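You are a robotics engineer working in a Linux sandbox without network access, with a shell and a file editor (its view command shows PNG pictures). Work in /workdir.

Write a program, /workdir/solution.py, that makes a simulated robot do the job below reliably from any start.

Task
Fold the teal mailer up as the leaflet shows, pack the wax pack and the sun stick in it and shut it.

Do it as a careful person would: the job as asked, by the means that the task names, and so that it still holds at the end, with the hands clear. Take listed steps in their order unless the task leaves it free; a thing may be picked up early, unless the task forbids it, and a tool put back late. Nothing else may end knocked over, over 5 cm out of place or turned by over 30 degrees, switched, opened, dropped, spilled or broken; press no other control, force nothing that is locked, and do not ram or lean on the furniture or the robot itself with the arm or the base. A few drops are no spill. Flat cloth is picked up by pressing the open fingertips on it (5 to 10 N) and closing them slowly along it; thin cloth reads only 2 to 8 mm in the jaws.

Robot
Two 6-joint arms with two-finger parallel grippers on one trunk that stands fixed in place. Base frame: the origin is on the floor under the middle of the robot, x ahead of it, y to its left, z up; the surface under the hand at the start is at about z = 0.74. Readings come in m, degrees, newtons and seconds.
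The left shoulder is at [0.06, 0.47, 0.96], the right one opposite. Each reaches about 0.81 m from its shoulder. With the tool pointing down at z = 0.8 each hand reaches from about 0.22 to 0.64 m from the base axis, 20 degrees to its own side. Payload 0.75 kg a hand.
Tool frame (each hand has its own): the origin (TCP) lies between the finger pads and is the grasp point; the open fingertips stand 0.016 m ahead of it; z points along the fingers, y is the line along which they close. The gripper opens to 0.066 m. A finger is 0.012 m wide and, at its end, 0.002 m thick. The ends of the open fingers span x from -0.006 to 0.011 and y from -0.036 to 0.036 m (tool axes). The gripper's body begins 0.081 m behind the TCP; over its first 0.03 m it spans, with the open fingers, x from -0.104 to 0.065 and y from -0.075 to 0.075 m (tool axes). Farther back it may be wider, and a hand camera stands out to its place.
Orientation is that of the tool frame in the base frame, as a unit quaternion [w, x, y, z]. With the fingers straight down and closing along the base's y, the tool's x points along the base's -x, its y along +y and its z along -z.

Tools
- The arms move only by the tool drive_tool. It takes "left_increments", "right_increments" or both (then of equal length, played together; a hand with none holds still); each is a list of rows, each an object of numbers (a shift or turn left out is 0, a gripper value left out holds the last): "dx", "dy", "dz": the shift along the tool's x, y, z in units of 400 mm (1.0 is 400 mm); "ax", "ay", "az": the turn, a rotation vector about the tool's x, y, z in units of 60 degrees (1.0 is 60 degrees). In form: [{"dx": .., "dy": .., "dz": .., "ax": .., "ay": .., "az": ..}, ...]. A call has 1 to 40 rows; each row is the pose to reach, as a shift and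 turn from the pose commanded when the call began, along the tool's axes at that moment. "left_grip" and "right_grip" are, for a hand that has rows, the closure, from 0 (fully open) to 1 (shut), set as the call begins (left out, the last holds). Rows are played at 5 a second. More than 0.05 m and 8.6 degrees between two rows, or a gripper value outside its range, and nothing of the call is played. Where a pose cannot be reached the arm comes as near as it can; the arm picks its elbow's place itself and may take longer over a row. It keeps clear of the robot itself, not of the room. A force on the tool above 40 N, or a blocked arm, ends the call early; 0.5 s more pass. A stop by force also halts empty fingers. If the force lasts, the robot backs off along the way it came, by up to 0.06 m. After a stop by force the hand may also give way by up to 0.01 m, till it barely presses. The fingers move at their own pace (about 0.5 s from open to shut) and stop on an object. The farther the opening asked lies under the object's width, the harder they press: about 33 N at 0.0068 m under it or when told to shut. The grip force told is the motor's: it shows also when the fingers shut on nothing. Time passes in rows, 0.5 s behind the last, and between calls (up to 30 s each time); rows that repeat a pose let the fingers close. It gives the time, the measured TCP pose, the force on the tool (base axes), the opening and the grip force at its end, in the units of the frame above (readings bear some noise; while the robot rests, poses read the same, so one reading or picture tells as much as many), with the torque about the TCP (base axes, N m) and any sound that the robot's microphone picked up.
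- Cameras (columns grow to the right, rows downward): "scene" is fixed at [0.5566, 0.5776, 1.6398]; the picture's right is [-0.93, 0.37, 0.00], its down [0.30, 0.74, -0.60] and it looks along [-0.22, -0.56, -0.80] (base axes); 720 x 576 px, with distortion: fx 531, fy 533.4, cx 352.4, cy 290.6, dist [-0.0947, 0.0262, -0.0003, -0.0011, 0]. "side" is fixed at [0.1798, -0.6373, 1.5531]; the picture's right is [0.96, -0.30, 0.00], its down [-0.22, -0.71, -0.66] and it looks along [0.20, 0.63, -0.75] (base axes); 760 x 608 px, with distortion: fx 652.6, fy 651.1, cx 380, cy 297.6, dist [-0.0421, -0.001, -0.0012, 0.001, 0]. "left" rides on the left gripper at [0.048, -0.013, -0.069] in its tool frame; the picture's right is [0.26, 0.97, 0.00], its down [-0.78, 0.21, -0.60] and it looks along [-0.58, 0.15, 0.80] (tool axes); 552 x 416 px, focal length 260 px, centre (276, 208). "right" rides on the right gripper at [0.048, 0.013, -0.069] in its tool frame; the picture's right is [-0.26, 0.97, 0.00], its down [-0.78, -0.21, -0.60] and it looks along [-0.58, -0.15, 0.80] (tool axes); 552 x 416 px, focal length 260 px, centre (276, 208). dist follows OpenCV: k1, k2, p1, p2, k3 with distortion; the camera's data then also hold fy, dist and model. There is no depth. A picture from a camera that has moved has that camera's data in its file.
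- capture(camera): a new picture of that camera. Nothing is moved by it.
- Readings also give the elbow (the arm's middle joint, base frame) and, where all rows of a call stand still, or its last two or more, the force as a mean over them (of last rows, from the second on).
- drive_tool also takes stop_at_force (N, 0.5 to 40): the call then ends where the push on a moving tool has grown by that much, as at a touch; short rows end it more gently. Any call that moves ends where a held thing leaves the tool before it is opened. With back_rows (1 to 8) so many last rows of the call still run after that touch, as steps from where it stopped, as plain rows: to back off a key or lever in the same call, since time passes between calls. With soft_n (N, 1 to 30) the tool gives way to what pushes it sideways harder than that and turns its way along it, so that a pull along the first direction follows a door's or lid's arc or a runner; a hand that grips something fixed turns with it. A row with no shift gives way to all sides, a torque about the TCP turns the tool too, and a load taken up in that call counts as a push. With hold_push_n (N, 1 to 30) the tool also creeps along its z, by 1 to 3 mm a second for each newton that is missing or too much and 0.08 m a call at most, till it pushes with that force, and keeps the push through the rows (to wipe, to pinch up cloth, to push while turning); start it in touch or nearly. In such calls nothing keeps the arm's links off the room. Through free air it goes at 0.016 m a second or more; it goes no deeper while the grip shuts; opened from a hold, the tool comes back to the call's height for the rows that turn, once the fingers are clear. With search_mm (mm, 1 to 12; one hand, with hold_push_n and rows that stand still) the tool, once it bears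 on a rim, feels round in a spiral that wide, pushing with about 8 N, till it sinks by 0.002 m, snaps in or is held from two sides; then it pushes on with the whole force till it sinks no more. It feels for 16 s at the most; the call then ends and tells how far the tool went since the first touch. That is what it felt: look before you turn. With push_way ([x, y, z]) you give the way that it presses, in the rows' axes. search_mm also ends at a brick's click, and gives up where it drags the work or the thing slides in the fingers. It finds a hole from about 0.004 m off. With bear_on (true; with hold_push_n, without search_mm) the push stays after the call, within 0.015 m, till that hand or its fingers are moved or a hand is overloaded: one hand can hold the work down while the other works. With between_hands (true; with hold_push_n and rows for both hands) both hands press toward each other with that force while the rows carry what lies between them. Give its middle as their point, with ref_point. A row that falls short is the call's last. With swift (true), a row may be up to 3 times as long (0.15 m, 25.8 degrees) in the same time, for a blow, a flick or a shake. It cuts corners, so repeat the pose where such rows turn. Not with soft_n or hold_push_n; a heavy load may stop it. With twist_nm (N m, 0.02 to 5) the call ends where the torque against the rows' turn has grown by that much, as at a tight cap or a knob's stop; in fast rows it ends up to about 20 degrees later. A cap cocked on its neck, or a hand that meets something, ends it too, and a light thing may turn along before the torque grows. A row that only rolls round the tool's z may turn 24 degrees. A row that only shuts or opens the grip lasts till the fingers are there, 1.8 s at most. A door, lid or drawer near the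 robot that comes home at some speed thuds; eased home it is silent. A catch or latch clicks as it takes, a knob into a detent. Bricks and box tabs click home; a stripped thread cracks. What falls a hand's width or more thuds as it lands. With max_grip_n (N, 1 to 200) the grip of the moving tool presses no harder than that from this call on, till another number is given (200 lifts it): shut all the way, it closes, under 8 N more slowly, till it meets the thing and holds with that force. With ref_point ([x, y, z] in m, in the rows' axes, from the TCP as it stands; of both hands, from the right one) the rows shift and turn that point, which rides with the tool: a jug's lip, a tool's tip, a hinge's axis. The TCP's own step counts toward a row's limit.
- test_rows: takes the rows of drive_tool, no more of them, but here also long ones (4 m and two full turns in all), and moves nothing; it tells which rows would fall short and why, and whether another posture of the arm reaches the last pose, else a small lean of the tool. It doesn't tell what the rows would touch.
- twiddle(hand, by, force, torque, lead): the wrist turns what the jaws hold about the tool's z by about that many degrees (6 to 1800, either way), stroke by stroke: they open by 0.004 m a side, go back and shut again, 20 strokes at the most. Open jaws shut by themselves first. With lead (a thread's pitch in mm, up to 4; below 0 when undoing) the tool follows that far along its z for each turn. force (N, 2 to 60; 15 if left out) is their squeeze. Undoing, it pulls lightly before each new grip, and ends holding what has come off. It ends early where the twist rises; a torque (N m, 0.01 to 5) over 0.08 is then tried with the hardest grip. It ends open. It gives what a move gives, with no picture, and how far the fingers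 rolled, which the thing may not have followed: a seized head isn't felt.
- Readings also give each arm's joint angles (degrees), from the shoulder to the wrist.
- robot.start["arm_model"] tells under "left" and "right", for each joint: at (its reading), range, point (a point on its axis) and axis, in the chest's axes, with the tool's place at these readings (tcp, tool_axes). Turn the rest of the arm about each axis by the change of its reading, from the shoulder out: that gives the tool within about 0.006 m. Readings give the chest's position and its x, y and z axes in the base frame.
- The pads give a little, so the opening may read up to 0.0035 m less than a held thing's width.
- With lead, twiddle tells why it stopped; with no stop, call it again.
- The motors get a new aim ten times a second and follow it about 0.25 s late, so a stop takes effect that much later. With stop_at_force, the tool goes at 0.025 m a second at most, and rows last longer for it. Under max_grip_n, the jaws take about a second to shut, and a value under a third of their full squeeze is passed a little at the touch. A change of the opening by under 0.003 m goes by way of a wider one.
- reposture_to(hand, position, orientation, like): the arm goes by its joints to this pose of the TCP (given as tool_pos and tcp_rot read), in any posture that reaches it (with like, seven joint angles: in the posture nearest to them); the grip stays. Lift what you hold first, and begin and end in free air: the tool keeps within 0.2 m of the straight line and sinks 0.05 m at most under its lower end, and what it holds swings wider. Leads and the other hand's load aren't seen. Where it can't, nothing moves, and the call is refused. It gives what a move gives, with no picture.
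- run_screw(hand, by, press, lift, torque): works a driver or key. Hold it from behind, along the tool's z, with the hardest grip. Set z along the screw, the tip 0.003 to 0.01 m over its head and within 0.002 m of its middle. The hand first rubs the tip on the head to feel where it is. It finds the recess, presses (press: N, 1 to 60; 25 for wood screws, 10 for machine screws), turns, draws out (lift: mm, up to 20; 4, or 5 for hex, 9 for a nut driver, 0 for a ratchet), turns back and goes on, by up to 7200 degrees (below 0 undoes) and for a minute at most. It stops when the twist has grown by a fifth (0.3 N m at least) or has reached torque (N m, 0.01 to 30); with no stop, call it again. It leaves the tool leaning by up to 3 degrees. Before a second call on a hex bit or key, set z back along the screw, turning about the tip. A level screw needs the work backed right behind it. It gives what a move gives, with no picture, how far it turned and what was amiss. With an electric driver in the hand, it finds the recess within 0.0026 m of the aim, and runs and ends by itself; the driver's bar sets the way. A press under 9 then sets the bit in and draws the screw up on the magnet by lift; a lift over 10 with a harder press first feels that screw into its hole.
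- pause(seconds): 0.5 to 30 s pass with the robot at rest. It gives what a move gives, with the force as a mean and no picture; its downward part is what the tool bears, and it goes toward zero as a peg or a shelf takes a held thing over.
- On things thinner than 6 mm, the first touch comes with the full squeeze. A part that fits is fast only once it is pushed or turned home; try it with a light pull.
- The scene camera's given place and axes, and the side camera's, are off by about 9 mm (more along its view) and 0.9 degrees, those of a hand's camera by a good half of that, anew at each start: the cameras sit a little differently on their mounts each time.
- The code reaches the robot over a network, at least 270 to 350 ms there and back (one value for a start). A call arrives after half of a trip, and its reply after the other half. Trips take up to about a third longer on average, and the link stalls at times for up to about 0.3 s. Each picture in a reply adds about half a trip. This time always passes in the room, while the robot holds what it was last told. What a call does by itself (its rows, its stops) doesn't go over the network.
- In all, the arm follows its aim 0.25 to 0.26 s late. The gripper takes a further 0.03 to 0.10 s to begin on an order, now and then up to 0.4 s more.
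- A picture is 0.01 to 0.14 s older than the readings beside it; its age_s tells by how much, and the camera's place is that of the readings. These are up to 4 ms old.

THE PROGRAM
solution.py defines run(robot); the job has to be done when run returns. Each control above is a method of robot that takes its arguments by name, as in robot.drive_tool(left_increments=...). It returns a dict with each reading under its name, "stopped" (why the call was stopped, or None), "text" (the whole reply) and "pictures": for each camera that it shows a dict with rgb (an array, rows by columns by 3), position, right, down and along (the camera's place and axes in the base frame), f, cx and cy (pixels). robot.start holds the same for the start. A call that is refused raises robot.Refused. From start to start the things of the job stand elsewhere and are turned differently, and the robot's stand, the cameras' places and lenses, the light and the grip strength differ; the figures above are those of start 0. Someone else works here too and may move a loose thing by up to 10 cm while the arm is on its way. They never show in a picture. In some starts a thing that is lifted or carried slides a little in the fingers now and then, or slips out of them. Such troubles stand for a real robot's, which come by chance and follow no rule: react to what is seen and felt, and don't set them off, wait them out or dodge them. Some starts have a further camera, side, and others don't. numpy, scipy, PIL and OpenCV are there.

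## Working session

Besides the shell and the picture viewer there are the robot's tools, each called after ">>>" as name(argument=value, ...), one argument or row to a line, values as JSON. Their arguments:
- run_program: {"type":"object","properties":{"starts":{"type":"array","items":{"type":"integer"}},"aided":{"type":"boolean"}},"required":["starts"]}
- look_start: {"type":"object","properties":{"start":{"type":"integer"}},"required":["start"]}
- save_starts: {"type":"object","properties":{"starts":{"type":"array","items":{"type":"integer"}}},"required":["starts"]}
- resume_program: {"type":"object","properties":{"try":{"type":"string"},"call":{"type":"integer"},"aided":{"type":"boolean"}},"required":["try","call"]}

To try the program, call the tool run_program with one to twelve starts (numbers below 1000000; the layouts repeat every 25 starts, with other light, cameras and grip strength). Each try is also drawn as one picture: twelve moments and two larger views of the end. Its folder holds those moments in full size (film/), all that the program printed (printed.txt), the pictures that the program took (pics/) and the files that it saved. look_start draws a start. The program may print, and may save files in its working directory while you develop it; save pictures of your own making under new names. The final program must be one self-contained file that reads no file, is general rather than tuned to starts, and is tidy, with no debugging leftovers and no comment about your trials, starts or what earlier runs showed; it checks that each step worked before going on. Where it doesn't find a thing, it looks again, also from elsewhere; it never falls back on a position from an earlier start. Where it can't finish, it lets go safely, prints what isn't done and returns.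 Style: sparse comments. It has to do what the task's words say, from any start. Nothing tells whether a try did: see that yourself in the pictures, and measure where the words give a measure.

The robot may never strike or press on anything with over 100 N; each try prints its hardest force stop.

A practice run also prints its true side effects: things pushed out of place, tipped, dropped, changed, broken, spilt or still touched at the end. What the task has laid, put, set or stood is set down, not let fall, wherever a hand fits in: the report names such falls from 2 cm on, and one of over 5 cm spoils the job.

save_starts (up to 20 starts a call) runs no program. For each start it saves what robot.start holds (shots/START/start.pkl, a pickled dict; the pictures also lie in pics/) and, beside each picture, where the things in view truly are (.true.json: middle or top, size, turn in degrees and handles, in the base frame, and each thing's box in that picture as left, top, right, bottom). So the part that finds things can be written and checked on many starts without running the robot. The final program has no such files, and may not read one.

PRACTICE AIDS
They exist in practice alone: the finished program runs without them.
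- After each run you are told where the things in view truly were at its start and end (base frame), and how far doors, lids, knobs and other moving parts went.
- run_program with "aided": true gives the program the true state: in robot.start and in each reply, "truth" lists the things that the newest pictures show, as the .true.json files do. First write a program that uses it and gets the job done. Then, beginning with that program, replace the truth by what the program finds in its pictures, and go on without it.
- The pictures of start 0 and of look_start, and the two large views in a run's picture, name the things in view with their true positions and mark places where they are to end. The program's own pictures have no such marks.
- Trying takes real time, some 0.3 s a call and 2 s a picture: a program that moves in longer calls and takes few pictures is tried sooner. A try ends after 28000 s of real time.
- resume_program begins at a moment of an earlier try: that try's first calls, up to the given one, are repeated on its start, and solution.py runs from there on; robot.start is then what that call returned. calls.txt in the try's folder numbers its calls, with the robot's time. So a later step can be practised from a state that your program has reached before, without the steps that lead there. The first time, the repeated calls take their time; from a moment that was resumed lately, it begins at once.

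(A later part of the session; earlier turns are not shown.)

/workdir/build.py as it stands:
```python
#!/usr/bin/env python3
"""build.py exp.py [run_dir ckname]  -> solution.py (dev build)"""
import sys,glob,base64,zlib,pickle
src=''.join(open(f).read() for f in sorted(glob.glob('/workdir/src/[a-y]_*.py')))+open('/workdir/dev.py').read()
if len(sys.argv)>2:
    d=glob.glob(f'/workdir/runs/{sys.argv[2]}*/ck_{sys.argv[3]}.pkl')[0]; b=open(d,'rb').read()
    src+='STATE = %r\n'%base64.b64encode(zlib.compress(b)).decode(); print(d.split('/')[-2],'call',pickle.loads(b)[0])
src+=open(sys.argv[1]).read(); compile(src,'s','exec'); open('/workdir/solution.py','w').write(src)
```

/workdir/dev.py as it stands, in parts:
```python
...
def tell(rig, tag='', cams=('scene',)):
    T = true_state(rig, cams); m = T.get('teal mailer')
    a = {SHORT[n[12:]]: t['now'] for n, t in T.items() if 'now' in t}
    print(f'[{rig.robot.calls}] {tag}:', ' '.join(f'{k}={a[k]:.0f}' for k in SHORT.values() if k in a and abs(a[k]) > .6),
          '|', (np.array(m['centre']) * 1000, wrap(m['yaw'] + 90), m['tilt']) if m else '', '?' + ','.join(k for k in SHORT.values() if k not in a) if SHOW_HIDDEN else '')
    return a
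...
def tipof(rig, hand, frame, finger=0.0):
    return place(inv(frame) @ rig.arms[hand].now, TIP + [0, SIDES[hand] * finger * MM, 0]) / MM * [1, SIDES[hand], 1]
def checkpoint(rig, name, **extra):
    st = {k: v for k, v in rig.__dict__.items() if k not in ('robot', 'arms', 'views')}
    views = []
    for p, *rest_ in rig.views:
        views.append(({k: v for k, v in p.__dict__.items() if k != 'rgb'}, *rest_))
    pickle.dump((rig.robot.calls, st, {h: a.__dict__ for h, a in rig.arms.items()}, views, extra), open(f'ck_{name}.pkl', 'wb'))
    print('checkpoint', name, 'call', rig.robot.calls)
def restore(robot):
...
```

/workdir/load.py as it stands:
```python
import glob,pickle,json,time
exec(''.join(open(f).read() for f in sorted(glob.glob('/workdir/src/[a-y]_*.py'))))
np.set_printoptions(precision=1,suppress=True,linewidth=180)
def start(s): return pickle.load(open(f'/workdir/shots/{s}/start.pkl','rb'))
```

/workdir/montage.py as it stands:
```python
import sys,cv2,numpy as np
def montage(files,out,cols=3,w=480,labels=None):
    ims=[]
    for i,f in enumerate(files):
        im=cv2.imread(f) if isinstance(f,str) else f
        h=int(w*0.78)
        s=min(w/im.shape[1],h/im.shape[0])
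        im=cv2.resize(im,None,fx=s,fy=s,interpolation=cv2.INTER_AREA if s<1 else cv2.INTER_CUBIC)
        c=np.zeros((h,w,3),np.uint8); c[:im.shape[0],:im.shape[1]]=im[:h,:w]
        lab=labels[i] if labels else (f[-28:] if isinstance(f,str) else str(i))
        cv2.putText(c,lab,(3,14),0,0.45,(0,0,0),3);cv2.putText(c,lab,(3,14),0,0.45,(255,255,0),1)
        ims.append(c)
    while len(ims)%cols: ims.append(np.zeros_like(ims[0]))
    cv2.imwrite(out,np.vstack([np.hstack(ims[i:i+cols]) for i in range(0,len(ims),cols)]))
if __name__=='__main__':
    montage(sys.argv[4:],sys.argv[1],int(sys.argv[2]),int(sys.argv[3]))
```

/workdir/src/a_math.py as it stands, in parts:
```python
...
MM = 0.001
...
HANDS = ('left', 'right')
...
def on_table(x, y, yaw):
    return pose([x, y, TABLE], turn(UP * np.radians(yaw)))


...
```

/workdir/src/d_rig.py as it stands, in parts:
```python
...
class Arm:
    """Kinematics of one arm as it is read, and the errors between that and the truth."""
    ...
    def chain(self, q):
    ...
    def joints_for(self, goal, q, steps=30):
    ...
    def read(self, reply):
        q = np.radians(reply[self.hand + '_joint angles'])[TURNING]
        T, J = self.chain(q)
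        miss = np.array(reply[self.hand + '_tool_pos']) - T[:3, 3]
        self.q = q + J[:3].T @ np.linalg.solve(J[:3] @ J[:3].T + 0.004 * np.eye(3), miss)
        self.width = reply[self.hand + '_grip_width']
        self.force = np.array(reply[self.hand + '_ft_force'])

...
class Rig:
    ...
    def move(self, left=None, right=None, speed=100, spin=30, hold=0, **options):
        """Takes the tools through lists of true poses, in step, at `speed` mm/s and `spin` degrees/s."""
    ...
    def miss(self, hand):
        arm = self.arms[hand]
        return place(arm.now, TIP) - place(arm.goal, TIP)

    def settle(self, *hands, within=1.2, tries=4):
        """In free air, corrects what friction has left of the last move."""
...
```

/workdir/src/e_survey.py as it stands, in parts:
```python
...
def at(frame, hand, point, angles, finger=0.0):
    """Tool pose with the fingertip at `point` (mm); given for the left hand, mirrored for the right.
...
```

>>> run_program(
  starts=[6],
  aided=true,
)

```text
start 6: the program ran to its end; ended at 67 s after 35 calls; force stops 0; side effects: none; picture: runs/007_start6/film.png
truly, at the start (base frame, m): teal mailer middle [0.37, 0.003, 0.741], turned -113.0 degrees; wax pack middle [0.418, 0.376, 0.75], turned -17.0 degrees; teal mailer inside top [0.373, 0.001, 0.743], turned -113.0 degrees; sun stick middle [0.482, -0.311, 0.749], turned -20.0 degrees; teal mailer right outer wall middle [0.325, -0.103, 0.741], turned to -0.0 degrees (shut 90.0, open 0.0); teal mailer right wall top middle [0.312, -0.135, 0.741], turned to -0.0 degrees (shut 90.0, open 0.0); teal mailer right back ear middle [0.403, -0.121, 0.741], turned to 0.0 degrees (shut 90.0, open 0.0); teal mailer right inner wall middle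 [0.298, -0.167, 0.741], turned to -0.0 degrees (shut 90.0, open 0.0); teal mailer right front ear middle [0.258, -0.06, 0.741], turned to -0.0 degrees (shut 90.0, open 0.0); teal mailer back wall middle [0.444, -0.029, 0.741], turned to -0.0 degrees (shut 90.0, open 0.0); teal mailer right lid wing middle [0.479, -0.147, 0.741], turned to 0.0 degrees (shut 90.0, open 0.0); teal mailer front wall middle [0.296, 0.034, 0.741], turned to 0.0 degrees (shut 90.0, open 0.0); teal mailer left front ear middle [0.336, 0.127, 0.741], turned to -0.0 degrees (shut 90.0, open 0.0); teal mailer lid middle [0.517, -0.059, 0.741], turned to -0.0 degrees (shut 90.0, open 0.0); teal mailer left outer wall middle [0.414, 0.109, 0.741], turned to -0.0 degrees (shut 90.0, open 0.0); teal mailer left wall top middle [0.428, 0.141, 0.741], turned to -0.0 degrees (shut 90.0, open 0.0)
truly, at the end (base frame, m): teal mailer middle [0.37, 0.003, 0.741], turned -113.0 degrees; wax pack middle [0.418, 0.376, 0.75], turned -17.0 degrees; teal mailer inside top [0.373, 0.001, 0.743], turned -113.0 degrees; sun stick middle [0.482, -0.311, 0.749], turned -20.0 degrees; teal mailer right inner wall middle [0.298, -0.167, 0.741], turned to -0.0 degrees (shut 90.0, open 0.0); teal mailer right wall top middle [0.312, -0.135, 0.741], turned to -0.0 degrees (shut 90.0, open 0.0); teal mailer left inner wall middle [0.441, 0.172, 0.741], turned to -0.0 degrees (shut 90.0, open 0.0); teal mailer left front ear middle [0.336, 0.127, 0.741], turned to -0.0 degrees (shut 90.0, open 0.0); teal mailer left wall top middle [0.428, 0.141, 0.741], turned to -0.0 degrees (shut 90.0, open 0.0); teal mailer right outer wall middle [0.325, -0.103, 0.741], turned to -0.0 degrees (shut 90.0, open 0.0); teal mailer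 right back ear middle [0.403, -0.121, 0.741], turned to 0.0 degrees (shut 90.0, open 0.0); teal mailer right lid wing middle [0.479, -0.147, 0.741], turned to 0.0 degrees (shut 90.0, open 0.0); teal mailer left outer wall middle [0.414, 0.109, 0.741], turned to -0.0 degrees (shut 90.0, open 0.0); teal mailer right front ear middle [0.258, -0.06, 0.741], turned to -0.0 degrees (shut 90.0, open 0.0)
truly, parts that move: teal mailer right outer wall turns from 90 (shut) to 0 (open) degrees: -0 at the start, -0 to -0 on the way, -0 at the end; teal mailer right wall top turns from 90 (shut) to 0 (open) degrees: -0 at the start, -0 to -0 on the way, -0 at the end; teal mailer right back ear turns from 90 (shut) to 0 (open) degrees: 0 at the start, 0 to 0 on the way, 0 at the end; teal mailer right inner wall turns from 90 (shut) to 0 (open) degrees: -0 at the start, -0 to -0 on the way, -0 at the end; teal mailer right front ear turns from 90 (shut) to 0 (open) degrees: -0 at the start, -0 to -0 on the way, -0 at the end; teal mailer back wall turns from 90 (shut) to 0 (open) degrees: -0 at the start, -0 to -0 on the way, -0 at the end; teal mailer right lid wing turns from 90 (shut) to 0 (open) degrees: 0 at the start, 0 to 0 on the way, 0 at the end; teal mailer front wall turns from 90 (shut) to 0 (open) degrees: 0 at the start, 0 to 0 on the way, 0 at the end
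left 189 0.3
left 181 1.4
left 203 0.4
left 199 1.1
left 218 0.8
left 163 1.6
left 114 1.0
right 148 0.3
right 166 0.3
right 162 0.8
right 174 0.9
right 213 1.1
right 180 1.4
right 127 1.7
[0.1 0.2 1.5 1.3 1.4 1.  0.6 1.6 1.  1.2 1.3 1.5 1.  1.2 1.5 1.7]
[array([  0.4,   0. , -23.1])] [(array([ 0.9, -0.1, -0.3, -2.3, -1.9,  3.4]), array([-8.3,  0.9, -1.1, -0.4,  6.3, -1.5,  4.1, -1.8, 12.1,  4.9,  1.2, -3.3])), (array([-0.8, -0.1, -0. ,  2. ,  2.8,  1.2]), array([ 4.9,  0.2, -1.7,  2.8,  0.8, -1.2,  0.7,  0.8,  1.7,  2.9,  2.4, -5.6]))]
[35] :  | (array([370.,   3., 741.]), -23.0, 0) 
checkpoint cal call 35
```

```bash
cd /workdir; cat > x2.py <<'E'
def run(robot):
    rig, _ = restore(robot)
    F = on_table(*rig.blanks[-1])
    A = (-90, 30, 0)
    rig.move(right=at(F, 'right', (-10, 10, 60), A), left=at(F, 'left', (-75, 200, 120), (-90, 30, -90)))
    rig.move(right=at(F, 'right', (-10, 10, 12), A)); print(rig.miss('right') / MM); rig.settle('right'); print(rig.miss('right') / MM)
    for z in (6, 3, 0, -4, -8, -12):
        rig.move(right=at(F, 'right', (-10, 10, z), A), speed=20, hold=1); print(z, tipof(rig, 'right', F), rig.arms['right'].force)
    A = (-90, 58, -90); f = 33
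    print([tipof(rig, 'left', F, s) for s in (-33, 33)])
    f = min((-33, 33), key=lambda s: tipof(rig, 'left', F, s)[2])
    rig.move(left=at(F, 'left', (-75, 140, 30), A, f))
    rig.move(left=at(F, 'left', (-75, 135, 8), A, f)); rig.settle('left')
    for p in ((-75, 135, 0), (-75, 135, -3), (-75, 128, -3), (-75, 124, -3), (-75, 120, -3), (-75, 116, -3)):
        rig.move(left=at(F, 'left', p, A, f), speed=20, hold=1); print(p, tipof(rig, 'left', F, f), rig.arms['left'].force)
    tell(rig, 'pushed', ('left', 'scene'))
    for p in ((-75, 116, 2), (-75, 116, 6), (-75, 114, 12), (-75, 108, 18)):
        rig.move(left=at(F, 'left', p, A, f), speed=20, hold=1); print(p, tipof(rig, 'left', F, f), rig.arms['left'].force)
        tell(rig, 'lift', ('left', 'side'))
    checkpoint(rig, 'a')
E
./build.py x2.py 007 cal
```

```text
007_start6 call 35
```

>>> resume_program(
  try="runs/007_start6",
  call=35,
  aided=true,
)

```text
start 6: the program ran to its end; ended at 110 s after 36 calls; force stops 0; side effects: guest mailer is still touched; guest mailer left front ear is still touched; picture: runs/008_start6/film.png
truly, at the start (base frame, m): teal mailer middle [0.37, 0.003, 0.741], turned -113.0 degrees; wax pack middle [0.418, 0.376, 0.75], turned -17.0 degrees; teal mailer inside top [0.373, 0.001, 0.743], turned -113.0 degrees; sun stick middle [0.482, -0.311, 0.749], turned -20.0 degrees; teal mailer right outer wall middle [0.325, -0.103, 0.741], turned to -0.0 degrees (shut 90.0, open 0.0); teal mailer right wall top middle [0.312, -0.135, 0.741], turned to -0.0 degrees (shut 90.0, open 0.0); teal mailer right back ear middle [0.403, -0.121, 0.741], turned to 0.0 degrees (shut 90.0, open 0.0); teal mailer right inner wall middle [0.298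, -0.167, 0.741], turned to -0.0 degrees (shut 90.0, open 0.0); teal mailer right front ear middle [0.258, -0.06, 0.741], turned to -0.0 degrees (shut 90.0, open 0.0); teal mailer back wall middle [0.444, -0.029, 0.741], turned to -0.0 degrees (shut 90.0, open 0.0); teal mailer right lid wing middle [0.479, -0.147, 0.741], turned to 0.0 degrees (shut 90.0, open 0.0); teal mailer front wall middle [0.296, 0.034, 0.741], turned to 0.0 degrees (shut 90.0, open 0.0); teal mailer left front ear middle [0.336, 0.127, 0.741], turned to -0.0 degrees (shut 90.0, open 0.0); teal mailer lid middle [0.517, -0.059, 0.741], turned to -0.0 degrees (shut 90.0, open 0.0); teal mailer left outer wall middle [0.414, 0.109, 0.741], turned to -0.0 degrees (shut 90.0, open 0.0); teal mailer left wall top middle [0.428, 0.141, 0.741], turned to -0.0 degrees (shut 90.0, open 0.0)
truly, at the end (base frame, m): teal mailer middle [0.377, 0.011, 0.741], turned -113.0 degrees; wax pack middle [0.418, 0.376, 0.75], turned -17.0 degrees; teal mailer inside top [0.38, 0.009, 0.743], turned -113.0 degrees; sun stick middle [0.482, -0.311, 0.749], turned -20.0 degrees; teal mailer left front ear middle [0.343, 0.134, 0.746], turned to 11.7 degrees (shut 90.0, open 0.0); teal mailer front wall middle [0.303, 0.042, 0.742], turned to 0.5 degrees (shut 90.0, open 0.0); teal mailer left outer wall middle [0.422, 0.116, 0.741], turned to 0.0 degrees (shut 90.0, open 0.0); teal mailer left wall top middle [0.435, 0.149, 0.742], turned to 0.0 degrees (shut 90.0, open 0.0); teal mailer back wall middle [0.451, -0.021, 0.742], turned to 0.0 degrees (shut 90.0, open 0.0); teal mailer right outer wall middle [0.332, -0.095, 0.742], turned to 0.0 degrees (shut 90.0, open 0.0); teal mailer left inner wall middle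 [0.448, 0.18, 0.742], turned to 0.0 degrees (shut 90.0, open 0.0); teal mailer right front ear middle [0.265, -0.052, 0.742], turned to 0.0 degrees (shut 90.0, open 0.0); teal mailer right back ear middle [0.41, -0.114, 0.742], turned to 0.0 degrees (shut 90.0, open 0.0); teal mailer right wall top middle [0.318, -0.127, 0.742], turned to -0.0 degrees (shut 90.0, open 0.0); teal mailer left back ear middle [0.489, 0.073, 0.742], turned to 0.0 degrees (shut 90.0, open 0.0); teal mailer right inner wall middle [0.305, -0.159, 0.742], turned to -0.0 degrees (shut 90.0, open 0.0)
truly, parts that move: teal mailer right outer wall turns from 90 (shut) to 0 (open) degrees: -0 at the start, -0 to -0 on the way, 0 at the end; teal mailer right wall top turns from 90 (shut) to 0 (open) degrees: -0 at the start, -0 to -0 on the way, -0 at the end; teal mailer right back ear turns from 90 (shut) to 0 (open) degrees: 0 at the start, 0 to 0 on the way, 0 at the end; teal mailer right inner wall turns from 90 (shut) to 0 (open) degrees: -0 at the start, -0 to -0 on the way, -0 at the end; teal mailer right front ear turns from 90 (shut) to 0 (open) degrees: -0 at the start, -0 to -0 on the way, 0 at the end; teal mailer back wall turns from 90 (shut) to 0 (open) degrees: -0 at the start, -0 to -0 on the way, 0 at the end; teal mailer right lid wing turns from 90 (shut) to 0 (open) degrees: 0 at the start, 0 to 0 on the way, 0 at the end; teal mailer front wall turns from 90 (shut) to 0 (open) degrees: 0 at the start, 0 to 0.5 on the way, 0.5 at the end
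[-2.1  0.2 -0.8]
[-0.7  0.6 -0.6]
6 [-10.   11.8   6.1] [-3.3 -6.2  3.4]
3 [-9.6 10.2  4.5] [-4.6 -6.5  5. ]
0 [-8.9  8.4  4.5] [-5.7 -7.4  8.2]
-4 [-8.5  6.5  4.4] [-6.8 -7.4 10.4]
-8 [-8.   3.8  4.4] [-6.8 -8.3 13.8]
-12 [-7.9  1.5  4.2] [-6.8 -9.6 16.5]
[array([-75.6, 169.4, 137.5]), array([-75.4, 226.2, 103.8])]
(-75, 135, 0) [-73.  134.6   1.8] [-7.2  5.4  7.4]
(-75, 135, -3) [-72.3 135.3   0.8] [-8.2  7.2 12.1]
(-75, 128, -3) [-72.1 135.6   0.4] [-0.7 12.3 12.2]
(-75, 124, -3) [-72.1 135.6   0.3] [-0.7 15.7 12.1]
(-75, 120, -3) [-72.  135.4   0.1] [-3.4 19.2 17.7]
(-75, 116, -3) [-72.1 135.5   0.1] [-3.4 22.5 17. ]
[59] pushed:  | (array([376.,  11., 741.]), -23.0, 0) 
(-75, 116, 2) [-72.1 134.8   0.9] [ 4.  11.  -0.8]
[62] lift:  | (array([376.,  11., 741.]), -23.0, 0) 
(-75, 116, 6) [-72.1 134.8   1. ] [ 5.4 10.1 -5.9]
[65] lift:  | (array([376.,  11., 741.]), -23.0, 0) 
(-75, 114, 12) [-71.8 134.4   6.4] [ 6.8 10.3 -6.8]
[68] lift: lfe=7 | (array([376.,  11., 741.]), -23.0, 0) 
(-75, 108, 18) [-71.1 133.8   9.8] [ 7.  14.7 -4.7]
[71] lift: lfe=12 | (array([377.,  11., 741.]), -23.0, 0) 
checkpoint a call 71
```

```bash
cd /workdir; cat > a8.py <<'E'
from load import *
np.set_printoptions(precision=2)
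for run in ('004_start18','004_start6'):
  log=pickle.load(open(f'runs/{run}/log.pkl','rb')); st=log[0][2]
  for h in HANDS:
    arm=Arm(st,h); D=[];Tq=[]
    for tag,cmd,r in log[1:]:
        if tag!='move': continue
        arm.read(r); T,J=arm.chain(arm.q); qc=arm.joints_for(cmd[h],arm.q)[0]
        if abs(arm.q[4])<.4: continue
        D.append(arm.q-qc); Tq.append(J[:3].T@r[h+'_ft_force']+J[3:].T/.2@r[h+'_wrist_torque'])
    D=np.array(D);Tq=np.array(Tq)
    print(run,h,'k',[round(float(np.polyfit(D[:,j],Tq[:,j],1)[0])) for j in range(6)],'k2',np.round(Tq.std(0)/D.std(0)),'corr',[round(float(np.corrcoef(D[:,j],Tq[:,j])[0,1]),2) for j in range(6)],'tau',np.median(np.abs(Tq),0))
E
python3 a8.py; R=runs/008_start6; python3 montage.py tmp/m.png 3 600 $(ls $R/pics/*.png | tail -2) $R/film/$(ls $R/film | tail -1); ls $R/film
```

```text
004_start18 left k [23, -9, 66, 9, 58, 3] k2 [ 60.  73. 220.  22. 178.  10.] corr [0.39, -0.13, 0.3, 0.43, 0.33, 0.24] tau [0.17 0.16 1.38 0.14 0.77 0.06]
004_start18 right k [1, 10, 67, 8, 122, 4] k2 [139.  76. 248.  21. 363.  14.] corr [0.01, 0.13, 0.27, 0.38, 0.33, 0.26] tau [0.2  0.2  1.15 0.12 0.8  0.07]
004_start6 left k [3, 33, 109, 1, 76, 4] k2 [105.  72. 301.  22. 268.   7.] corr [0.03, 0.45, 0.36, 0.05, 0.28, 0.59] tau [0.18 0.17 0.83 0.1  0.48 0.06]
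004_start6 right k [69, -3, 144, 5, -16, 5] k2 [218.  54. 246.  26. 331.  12.] corr [0.31, -0.06, 0.58, 0.21, -0.05, 0.43] tau [0.15 0.13 1.05 0.1  0.77 0.05]
00_0s.png
01_15s.png
02_22s.png
03_36s.png
04_45s.png
05_61s.png
06_66s.png
07_78s.png
08_84s.png
09_95s.png
10_100s.png
11_110s.png
```

View /workdir/tmp/m.png

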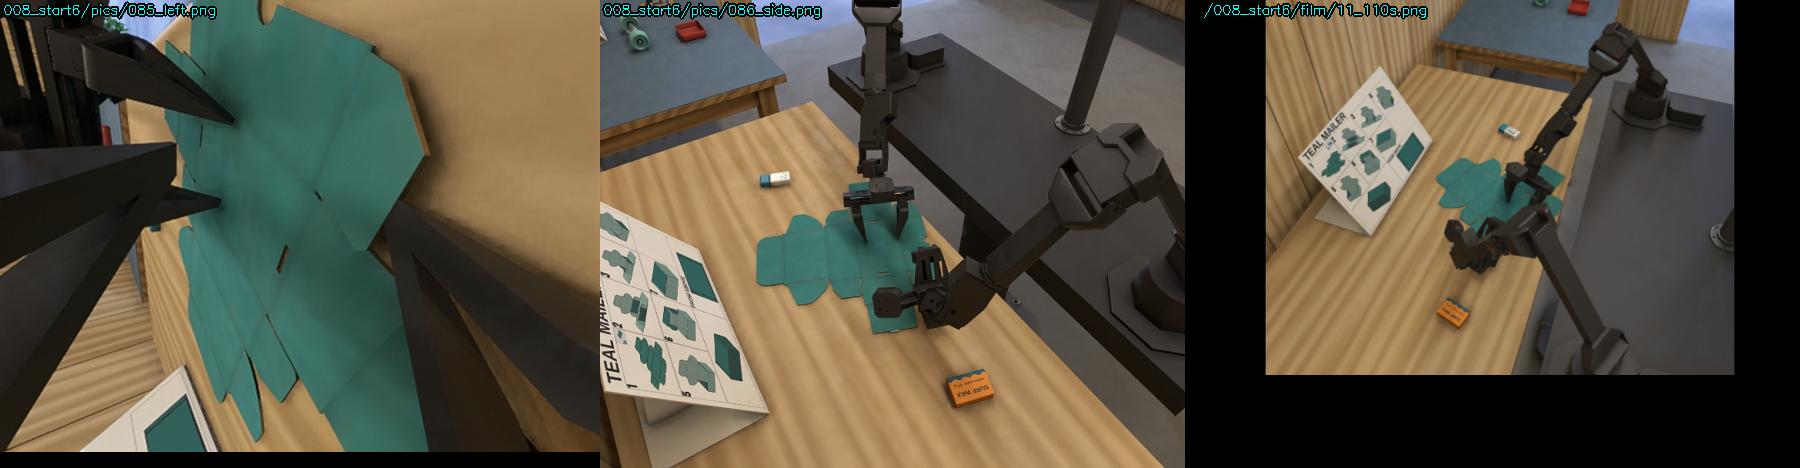

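```bash
cd /workdir; cat > a8.py <<'E'
from load import *
np.set_printoptions(precision=2)
for run in ('005_start18',):
  log=pickle.load(open(f'runs/{run}/log.pkl','rb')); st=log[0][2]
  for h in HANDS:
   for sl in (slice(2,21),slice(22,41)):
    arm=Arm(st,h); D=[];Tq=[];T2=[]
    for tag,cmd,r in log[sl]:
        if tag!='move': continue
        arm.read(r); T,J=arm.chain(arm.q); qc=arm.joints_for(cmd[h],arm.q)[0]
        D.append(arm.q-qc); Tq.append(J[:3].T@r[h+'_ft_force']+J[3:].T/.2@r[h+'_wrist_torque']); T2.append(r[h+'_wrist_torque'])
    D=np.array(D);Tq=np.array(Tq)
    print(run,h,'k',[round(float(np.polyfit(D[:,j],Tq[:,j],1)[0])) for j in range(6)],'corr',[round(float(np.corrcoef(D[:,j],Tq[:,j])[0,1]),2) for j in range(6)],'tau',np.median(np.abs(Tq),0),np.abs(T2).max(0))
E
python3 a8.py
```

```text
005_start18 left k [176, -3, 260, -1, -387, 11] corr [0.92, -0.09, 0.95, -0.01, -0.61, 0.83] tau [0.81 0.41 2.5  0.3  1.34 0.1 ] [0.08 0.18 0.13]
005_start18 left k [45, -34, 270, 3, -118, 15] corr [0.86, -0.83, 0.96, 0.08, -0.29, 0.7] tau [0.27 0.24 2.58 0.08 1.39 0.12] [0.1  0.14 0.17]
005_start18 right k [114, 38, 291, 19, -2, 8] corr [0.79, 0.76, 0.86, 0.43, -0.01, 0.52] tau [0.71 0.37 1.72 0.18 1.05 0.06] [0.07 0.18 0.14]
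005_start18 right k [44, -17, 267, 18, -162, 15] corr [0.8, -0.5, 0.93, 0.55, -0.47, 0.72] tau [0.28 0.26 2.21 0.08 1.3  0.12] [0.04 0.14 0.15]
```

```bash
cd /workdir && ls -la . src runs && wc -l src/*.py && cat src/a_math.py src/b_card.py
```

```text
.:
total 184
drwxr-xr-x  8 agent agent  4096 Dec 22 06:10 .
drwxr-xr-x 22 root  root   4096 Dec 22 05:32 ..
-rw-r--r--  1 agent agent   871 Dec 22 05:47 a1.py
-rw-r--r--  1 agent agent  1205 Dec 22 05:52 a2.py
-rw-r--r--  1 agent agent  2371 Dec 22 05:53 a3.py
-rw-r--r--  1 agent agent  2592 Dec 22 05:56 a4.py
-rw-r--r--  1 agent agent  2255 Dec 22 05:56 a5.py
-rw-r--r--  1 agent agent  1933 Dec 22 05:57 a6.py
-rw-r--r--  1 agent agent  3221 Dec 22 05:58 a7.py
-rw-r--r--  1 agent agent   757 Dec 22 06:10 a8.py
-rwxr-xr-x  1 agent agent   573 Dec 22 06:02 build.py
-rw-r--r--  1 agent agent  2584 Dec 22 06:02 dev.py
-rw-r--r--  1 agent agent  1135 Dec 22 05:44 e1.py
-rw-r--r--  1 agent agent  1584 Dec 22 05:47 e2.py
-rw-r--r--  1 agent agent  1428 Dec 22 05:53 e3.py
-rw-r--r--  1 agent agent  1164 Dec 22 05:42 geo0.py
-rw-r--r--  1 agent agent  1467 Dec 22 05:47 kin0.py
-rw-r--r--  1 agent agent  2760 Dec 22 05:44 lib0.py
-rw-r--r--  1 agent agent   251 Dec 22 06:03 load.py
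-rw-r--r--  1 agent agent   860 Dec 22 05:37 montage.py
drwxr-xr-x  2 agent agent  4096 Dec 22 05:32 pics
-rw-r--r--  1 agent agent  1240 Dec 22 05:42 rect0.py
-rw-r--r--  1 agent agent  2352 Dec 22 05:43 rect1.py
drwxr-xr-x  9 agent agent  4096 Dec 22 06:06 runs
drwxr-xr-x 27 agent agent  4096 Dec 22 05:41 shots
-rw-r--r--  1 agent agent 43289 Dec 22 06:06 solution.py
drwxr-xr-x  2 agent agent  4096 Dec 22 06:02 src
drwxr-xr-x  3 agent agent  4096 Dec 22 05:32 start0
-rw-r--r--  1 agent agent   762 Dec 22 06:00 t1.py
-rw-r--r--  1 agent agent   786 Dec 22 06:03 t2.py
-rw-r--r--  1 agent agent   543 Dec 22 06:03 t3.py
drwxr-xr-x  2 agent agent  4096 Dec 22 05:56 tmp
-rw-r--r--  1 agent agent  4199 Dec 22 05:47 vis0.py
-rw-r--r--  1 agent agent   199 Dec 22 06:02 x1.py
-rw-r--r--  1 agent agent  1341 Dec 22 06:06 x2.py

runs:
total 36
drwxr-xr-x 9 agent agent 4096 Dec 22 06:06 .
drwxr-xr-x 8 agent agent 4096 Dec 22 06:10 ..
drwxr-xr-x 4 agent agent 4096 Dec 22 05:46 003_start20
drwxr-xr-x 4 agent agent 4096 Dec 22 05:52 004_start18
drwxr-xr-x 4 agent agent 4096 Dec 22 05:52 004_start6
drwxr-xr-x 4 agent agent 4096 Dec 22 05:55 005_start18
drwxr-xr-x 4 agent agent 4096 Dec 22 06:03 006_start18
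drwxr-xr-x 4 agent agent 4096 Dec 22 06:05 007_start6
drwxr-xr-x 4 agent agent 4096 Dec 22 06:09 008_start6

src:
total 40
drwxr-xr-x 2 agent agent  4096 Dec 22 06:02 .
drwxr-xr-x 8 agent agent  4096 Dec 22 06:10 ..
-rw-r--r-- 1 agent agent  1634 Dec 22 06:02 a_math.py
-rw-r--r-- 1 agent agent  3432 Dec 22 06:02 b_card.py
-rw-r--r-- 1 agent agent  6714 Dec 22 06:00 c_sight.py
-rw-r--r-- 1 agent agent 10295 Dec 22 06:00 d_rig.py
-rw-r--r-- 1 agent agent  2458 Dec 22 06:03 e_survey.py
   91 src/a_math.py
   78 src/b_card.py
  140 src/c_sight.py
  222 src/d_rig.py
   58 src/e_survey.py
  589 total
"""Folds the teal mailer, packs the wax pack and the sun stick in it and shuts it."""
import cv2
import numpy as np
from scipy.optimize import least_squares
from scipy.spatial.transform import Rotation

MM = 0.001
TABLE = 0.74
HANDS = ('left', 'right')
SIDES = {'left': 1, 'right': -1}
OTHER = {'left': 'right', 'right': 'left'}
UP = np.array([0.0, 0.0, 1.0])
inv = np.linalg.inv


class Trouble(Exception):
    pass


def unit(v):
    v = np.asarray(v, float)
    return v / np.linalg.norm(v)


def sin(a):
    return np.sin(np.radians(a))


def cos(a):
    return np.cos(np.radians(a))


def wrap(a):
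    return (a + 180) % 360 - 180


def turn(v):
    return cv2.Rodrigues(np.array(v, float))[0]


def turn_of(R):
    return Rotation.from_matrix(R).as_rotvec()


def pose(p, R):
    T = np.eye(4)
    T[:3, :3], T[:3, 3] = R, p
    return T


def about(point, rotvec):
    R = turn(rotvec)
    return pose(point - R @ point, R)


def nudge(v):
    return pose(v[:3], turn(v[3:6]))


def twist(T):
    return np.r_[T[:3, 3], turn_of(T[:3, :3])]


def on_table(x, y, yaw):
    return pose([x, y, TABLE], turn(UP * np.radians(yaw)))


def place(T, P):
    return np.asarray(P) @ T[:3, :3].T + T[:3, 3]


def shifted(T, d):
    return pose(T[:3, 3] + d, T[:3, :3])


def aim(z, y):
    z = unit(z)
    x = unit(np.cross(y, z))
    return np.column_stack([x, np.cross(z, x), z])


def between(A, B, t):
    R = A[:3, :3] @ turn(t * turn_of(A[:3, :3].T @ B[:3, :3]))
    return pose(A[:3, 3] + t * (B[:3, 3] - A[:3, 3]), R)


def gap(A, B):
    v = twist(inv(A) @ B)
    return np.linalg.norm(v[:3]), np.degrees(np.linalg.norm(v[3:]))


# The mailer's frame: x toward the lid, y along the floor's long side, z up from the table.
CARD = 2.6
WALL = 63.0


def mirrored(half):
    return half + [(x, -y) for x, y in half[::-1]]


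def die_cut():
    """name: (parent, hinge point, hinge axis, outline), parents first."""
    cut = {
        'floor': (None, (0, 0), (0, 1), mirrored([(49, 83.2), (-49, 83.2)])),
        'front': ('floor', (-49, 0), (0, 1),
                  mirrored([(-49, 80), (-112, 80), (-112, 11.3), (-106.3, 9), (-102.3, 3)])),
        'back': ('floor', (49, 0), (0, -1), mirrored([(112, 80), (49, 80)])),
        'lid': ('back', (112, 0), (0, -1), mirrored([(206.5, 72), (112, 72)])),
        'tuck': ('lid', (206.5, 0), (0, -1),
                 mirrored([(263.8, 44), (262.2, 53), (257.5, 60.7), (251, 65.3), (245, 67), (206.5, 67.3)])),
    }
    ear = [(109.9, 80), (108.5, 101), (95, 125), (55.5, 125), (52, 121.5), (52, 80)]
    side = {
        'outer': ('floor', 83.2, [(49.5, 83.2), (49.5, 146.4), (-49.5, 146.4), (-49.5, 83.2)]),
        'top': ('outer', 146.4, [(46, 146.4), (46, 153.2), (-46, 153.2), (-46, 146.4)]),
        'inner': ('top', 153.2, [(45.7, 153.2), (42.7, 213.7), (-42.7, 213.7), (-45.7, 153.2)]),
        'front ear': ('front', 80, [(-x, y) for x, y in ear[::-1]]),
        'back ear': ('back', 80, ear),
        'wing': ('lid', 72, [(200, 72), (180, 126), (156, 126), (142.8, 117), (132.8, 108),
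                             (125.3, 99.5), (118.8, 88.5), (112.5, 72)]),
    }
    for hand, s in SIDES.items():
        for name, (parent, y, outline) in side.items():
            cut[f'{hand} {name}'] = (f'{hand} {parent}' if parent in side else parent, (0, s * y), (s, 0),
                                     [(u, s * v) for u, v in outline[::s]])
    return {name: (parent, np.r_[point, CARD / 2] * MM, np.r_[axis, 0.0],
                   np.array([(x, y, CARD / 2) for x, y in outline]) * MM)
            for name, (parent, point, axis, outline) in cut.items()}


PANELS = die_cut()


def panel_poses(folds):
    T = {None: np.eye(4)}
    for name, (parent, point, axis, _) in PANELS.items():
        T[name] = T[parent] @ about(point, axis * np.radians(folds.get(name, 0.0)))
    return T


def flat_mask(x, y):
    """The flat blank drawn on the grid with these coordinates."""
    mask = np.zeros((len(y), len(x)), np.uint8)
    for *_, outline in PANELS.values():
        px = (outline[:, :2] - [x[0], y[0]]) / (x[1] - x[0])
        cv2.fillPoly(mask, [np.int32(np.round(px * 16))], 1, shift=4)
    return mask


def rim_samples(step=4 * MM):
    """Points along every panel's border: panel, point, outward normal, and whether it is a cut edge."""
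    x, y = np.arange(-0.15, 0.3, MM / 2), np.arange(-0.25, 0.25, MM / 2)
    mask = flat_mask(x, y)
    found = []
    for name, (*_, outline) in PANELS.items():
        for a, b in zip(outline, np.roll(outline, -1, 0)):
            length = np.linalg.norm(b - a)
            count = int((length - 2 * MM) / step)
            normal = np.cross(unit(b - a), UP)
            for i in range(count):
                p = a + unit(b - a) * (1.5 * MM + (length - 3 * MM) * (i + 0.5) / count)
                col, row = np.int32(((p + 4.5 * MM * normal)[:2] - [x[0], y[0]]) / (MM / 2))
                found.append((name, p, normal, not mask[row, col]))
    return [np.array(column) for column in zip(*found)]


RIM_PANEL, RIM_POINT, RIM_NORMAL, RIM_CUT = rim_samples()
```

```bash
cd /workdir && cat src/c_sight.py
```

```text
class Picture:
    def __init__(self, camera, data):
        self.camera = camera
        self.rgb = cv2.GaussianBlur(data['rgb'].astype(np.float32), (0, 0), 0.7)
        self.focal = np.array([data['f'], data.get('fy', data['f'])])
        self.centre = np.array([data['cx'], data['cy']])
        self.dist = data.get('dist')
        u, _, v = np.linalg.svd(np.column_stack([data['right'], data['down'], data['along']]))
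        self.told = pose(data['position'], u @ v)
        self.pose = self.told
        self.joints = None

    def project(self, P, C=None):
        C = self.pose if C is None else C
        q = (P - C[:3, 3]) @ C[:3, :3]
        xy = np.clip(q[..., :2] / np.maximum(q[..., 2:], 1e-4), -1.5, 1.5)
        if self.dist is not None:
            k1, k2, p1, p2, k3 = self.dist
            x, y = xy[..., 0], xy[..., 1]
            r2 = x * x + y * y
            k = 1 + r2 * (k1 + r2 * (k2 + r2 * k3))
            xy = np.stack([x * k + 2 * p1 * x * y + p2 * (r2 + 2 * x * x),
                           y * k + 2 * p2 * x * y + p1 * (r2 + 2 * y * y)], -1)
        return xy * self.focal + self.centre

    def sample(self, uv):
        uv = uv.astype(np.float32)
        return cv2.remap(self.rgb, uv[..., 0], uv[..., 1], cv2.INTER_LINEAR, borderValue=0)

    def top_view(self, x, y, z=TABLE, frame=np.eye(4)):
        X, Y = np.meshgrid(x, y)
        return self.sample(self.project(place(frame, np.stack([X, Y, np.full_like(X, z)], -1))))

    def normals(self, P, along, outward, C=None):
        """Pixels of points on edges, and the unit normals there that point outward."""
        uv = self.project(P, C)
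        t = self.project(P + MM * along, C) - uv
        n = np.c_[t[:, 1], -t[:, 0]] / (np.linalg.norm(t, axis=1, keepdims=True) + 1e-9)
        return uv, n * np.sign(np.sum(n * (self.project(P + MM * outward, C) - uv), 1))[:, None]

    def edges(self, uv, n, reach, level, inside, outside):
        """Along each normal, the nearest place where `level` falls from an inside to an outside colour."""
        k = 6
        s = np.arange(-reach - 4, reach + 4.1, 0.5)
        rgb = self.sample(uv[:, None] + n[:, None] * s[None, :, None])
        d = level(rgb)
        high, low = d[:, :-2 * k], d[:, 2 * k:]
        e = d[:, k:-k] - (high + low) / 2
        good = inside(rgb[:, :-2 * k]) & outside(rgb[:, 2 * k:])
        good &= d[:, k - 2:-k - 2] - d[:, k + 2:-k + 2] > 0.35 * (high - low)
        at = s[k:-k - 1] + 0.5 * e[:, :-1] / np.maximum(e[:, :-1] - e[:, 1:], 1e-6)
        cost = np.where(good[:, :-1] & (e[:, :-1] > 0) & (e[:, 1:] <= 0), np.abs(at), 1e3)
        i, j = np.arange(len(uv)), cost.argmin(1)
        return uv + n * at[i, j, None], cost[i, j] <= reach


def greenness(rgb):
    return rgb[..., 1] - rgb[..., 0]


def is_teal(rgb):
    r, g, b = np.moveaxis(rgb, -1, 0)
    return (g - r > 0.13 * (g + r) + 1) & (b < 1.25 * g)


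def is_warm(rgb):
    r, g, b = np.moveaxis(rgb, -1, 0)
    return (r - g > 0.03 * (g + r)) & (r > 55) & (r > 1.15 * b)


def soft(residual, scale):
    return np.sign(residual) * scale * np.sqrt(np.log1p((residual / scale) ** 2))


def find_blank(pictures, near=None):
    """Rough pose of the flat blank, by matching its shape in top views of the table."""
    cell = 4 * MM
    x, y = np.arange(-0.15, 0.95, cell), np.arange(-0.65, 0.65, cell)
    votes = np.zeros((len(y), len(x)), np.float32)
    for picture in pictures:
        view = picture.top_view(x, y)
        votes += is_teal(view).astype(np.float32) - is_warm(view)
    grid = np.arange(-70, 71) * cell
    shape = flat_mask(grid, grid).astype(np.float32)
    shape = 1.6 * shape - 0.6 * cv2.dilate(shape, np.ones((13, 13)))
    best = (-np.inf, None)
    for yaw in np.arange(-180, 180, 3.0) if near is None else near + np.arange(-15, 16, 1.5):
        turned = cv2.warpAffine(shape, cv2.getRotationMatrix2D((70, 70), -yaw, 1), shape.shape)
        _, score, _, (col, row) = cv2.minMaxLoc(cv2.matchTemplate(votes, turned, cv2.TM_CCORR))
        if score > best[0]:
            best = (score, on_table(x[col + 70], y[row + 70], yaw))
    return best[1], best[0] / np.sum(shape > 0)


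def view_of_blank(picture, blank, reaches=(24, 14, 8, 4, 3)):
    """The camera's pose in the flat blank's frame, its weight matrix and the number of edge points."""
    P, N = RIM_POINT[RIM_CUT], RIM_NORMAL[RIM_CUT]
    start, v = inv(blank) @ picture.pose, np.zeros(6)
    P = P + np.outer(np.sum(N * (start[:3, 3] - P), 1) < 0, UP) * 0.7 * MM
    for reach in reaches:
        uv, n = picture.normals(P, np.cross(UP, N), N, start @ nudge(v))
        seen, ok = picture.edges(uv, n, reach, greenness, is_teal, is_warm)

        def misfit(v):
            r = np.sum((picture.project(P[ok], start @ nudge(v)) - seen[ok]) * n[ok], 1)
            return np.r_[0.5 * soft(r, max(0.7, reach / 5)), v[:3] / 0.02, v[3:] / 0.08]
        fit = least_squares(misfit, v, x_scale=0.01, max_nfev=12)
        v = fit.x
    spread = inv(fit.jac.T @ fit.jac) + np.diag([0.3 * MM] * 3 + [0.001] * 3) ** 2
    return start @ nudge(v), np.linalg.cholesky(inv(spread)).T, int(np.sum(np.abs(fit.fun[:-6]) < 0.45))


def finger_edges(width):
    """Points, directions and outward sides of the fingertips' silhouette, in the tool frame."""
    a, b = np.array([8.84, 0.16, 17.0]) * MM, np.array([-1.37, 0.0, 17.0]) * MM
    back, inner = np.array([0.18, 0.48, -1]), np.array([-0.35, 0.09, -1])
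    rows = [(a + t * back, back, [1, 0.5, 0.5]) for t in np.linspace(0.003, 0.028, 12)]
    rows += [(b + t * inner, inner, [-1, -0.5, 0.3]) for t in np.linspace(0.003, 0.04, 12)]
    rows += [(a + t * (b - a), unit(b - a), [0, -0.5, 1]) for t in np.linspace(0.25, 0.75, 6)]
    P, along, outward = (np.array(column, float) for column in zip(*rows))
    return [np.vstack([A, A * [1, -1, 1]]) for A in (P + [0, width / 2, 0], along, outward)]


def camera_on_hand(picture, mount, width):
    """The hand camera's true pose in the tool frame, from the open fingertips that it sees."""
    P, along, outward = finger_edges(width)
    v = np.zeros(6)
    for reach in (45, 35, 25, 15, 10, 6, 4, 3):
        uv, n = picture.normals(P, along, outward, mount @ nudge(v))
        seen, ok = picture.edges(uv, n, reach, lambda c: -c[..., 1],
                                 lambda c: c[..., 1] < 55, lambda c: c[..., 1] > 65)

        def misfit(v):
            r = np.sum((picture.project(P[ok], mount @ nudge(v)) - seen[ok]) * n[ok], 1)
            return np.r_[0.7 * soft(r, max(1, reach / 4)), v[:3] / [0.003, 0.003, 0.007], v[3:] / 0.005]
        fit = least_squares(misfit, v, x_scale=0.01, max_nfev=12)
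        v = fit.x
    return v if np.sum(np.abs(fit.fun[:-6]) < 0.5) >= 0.75 * len(P) else None
```

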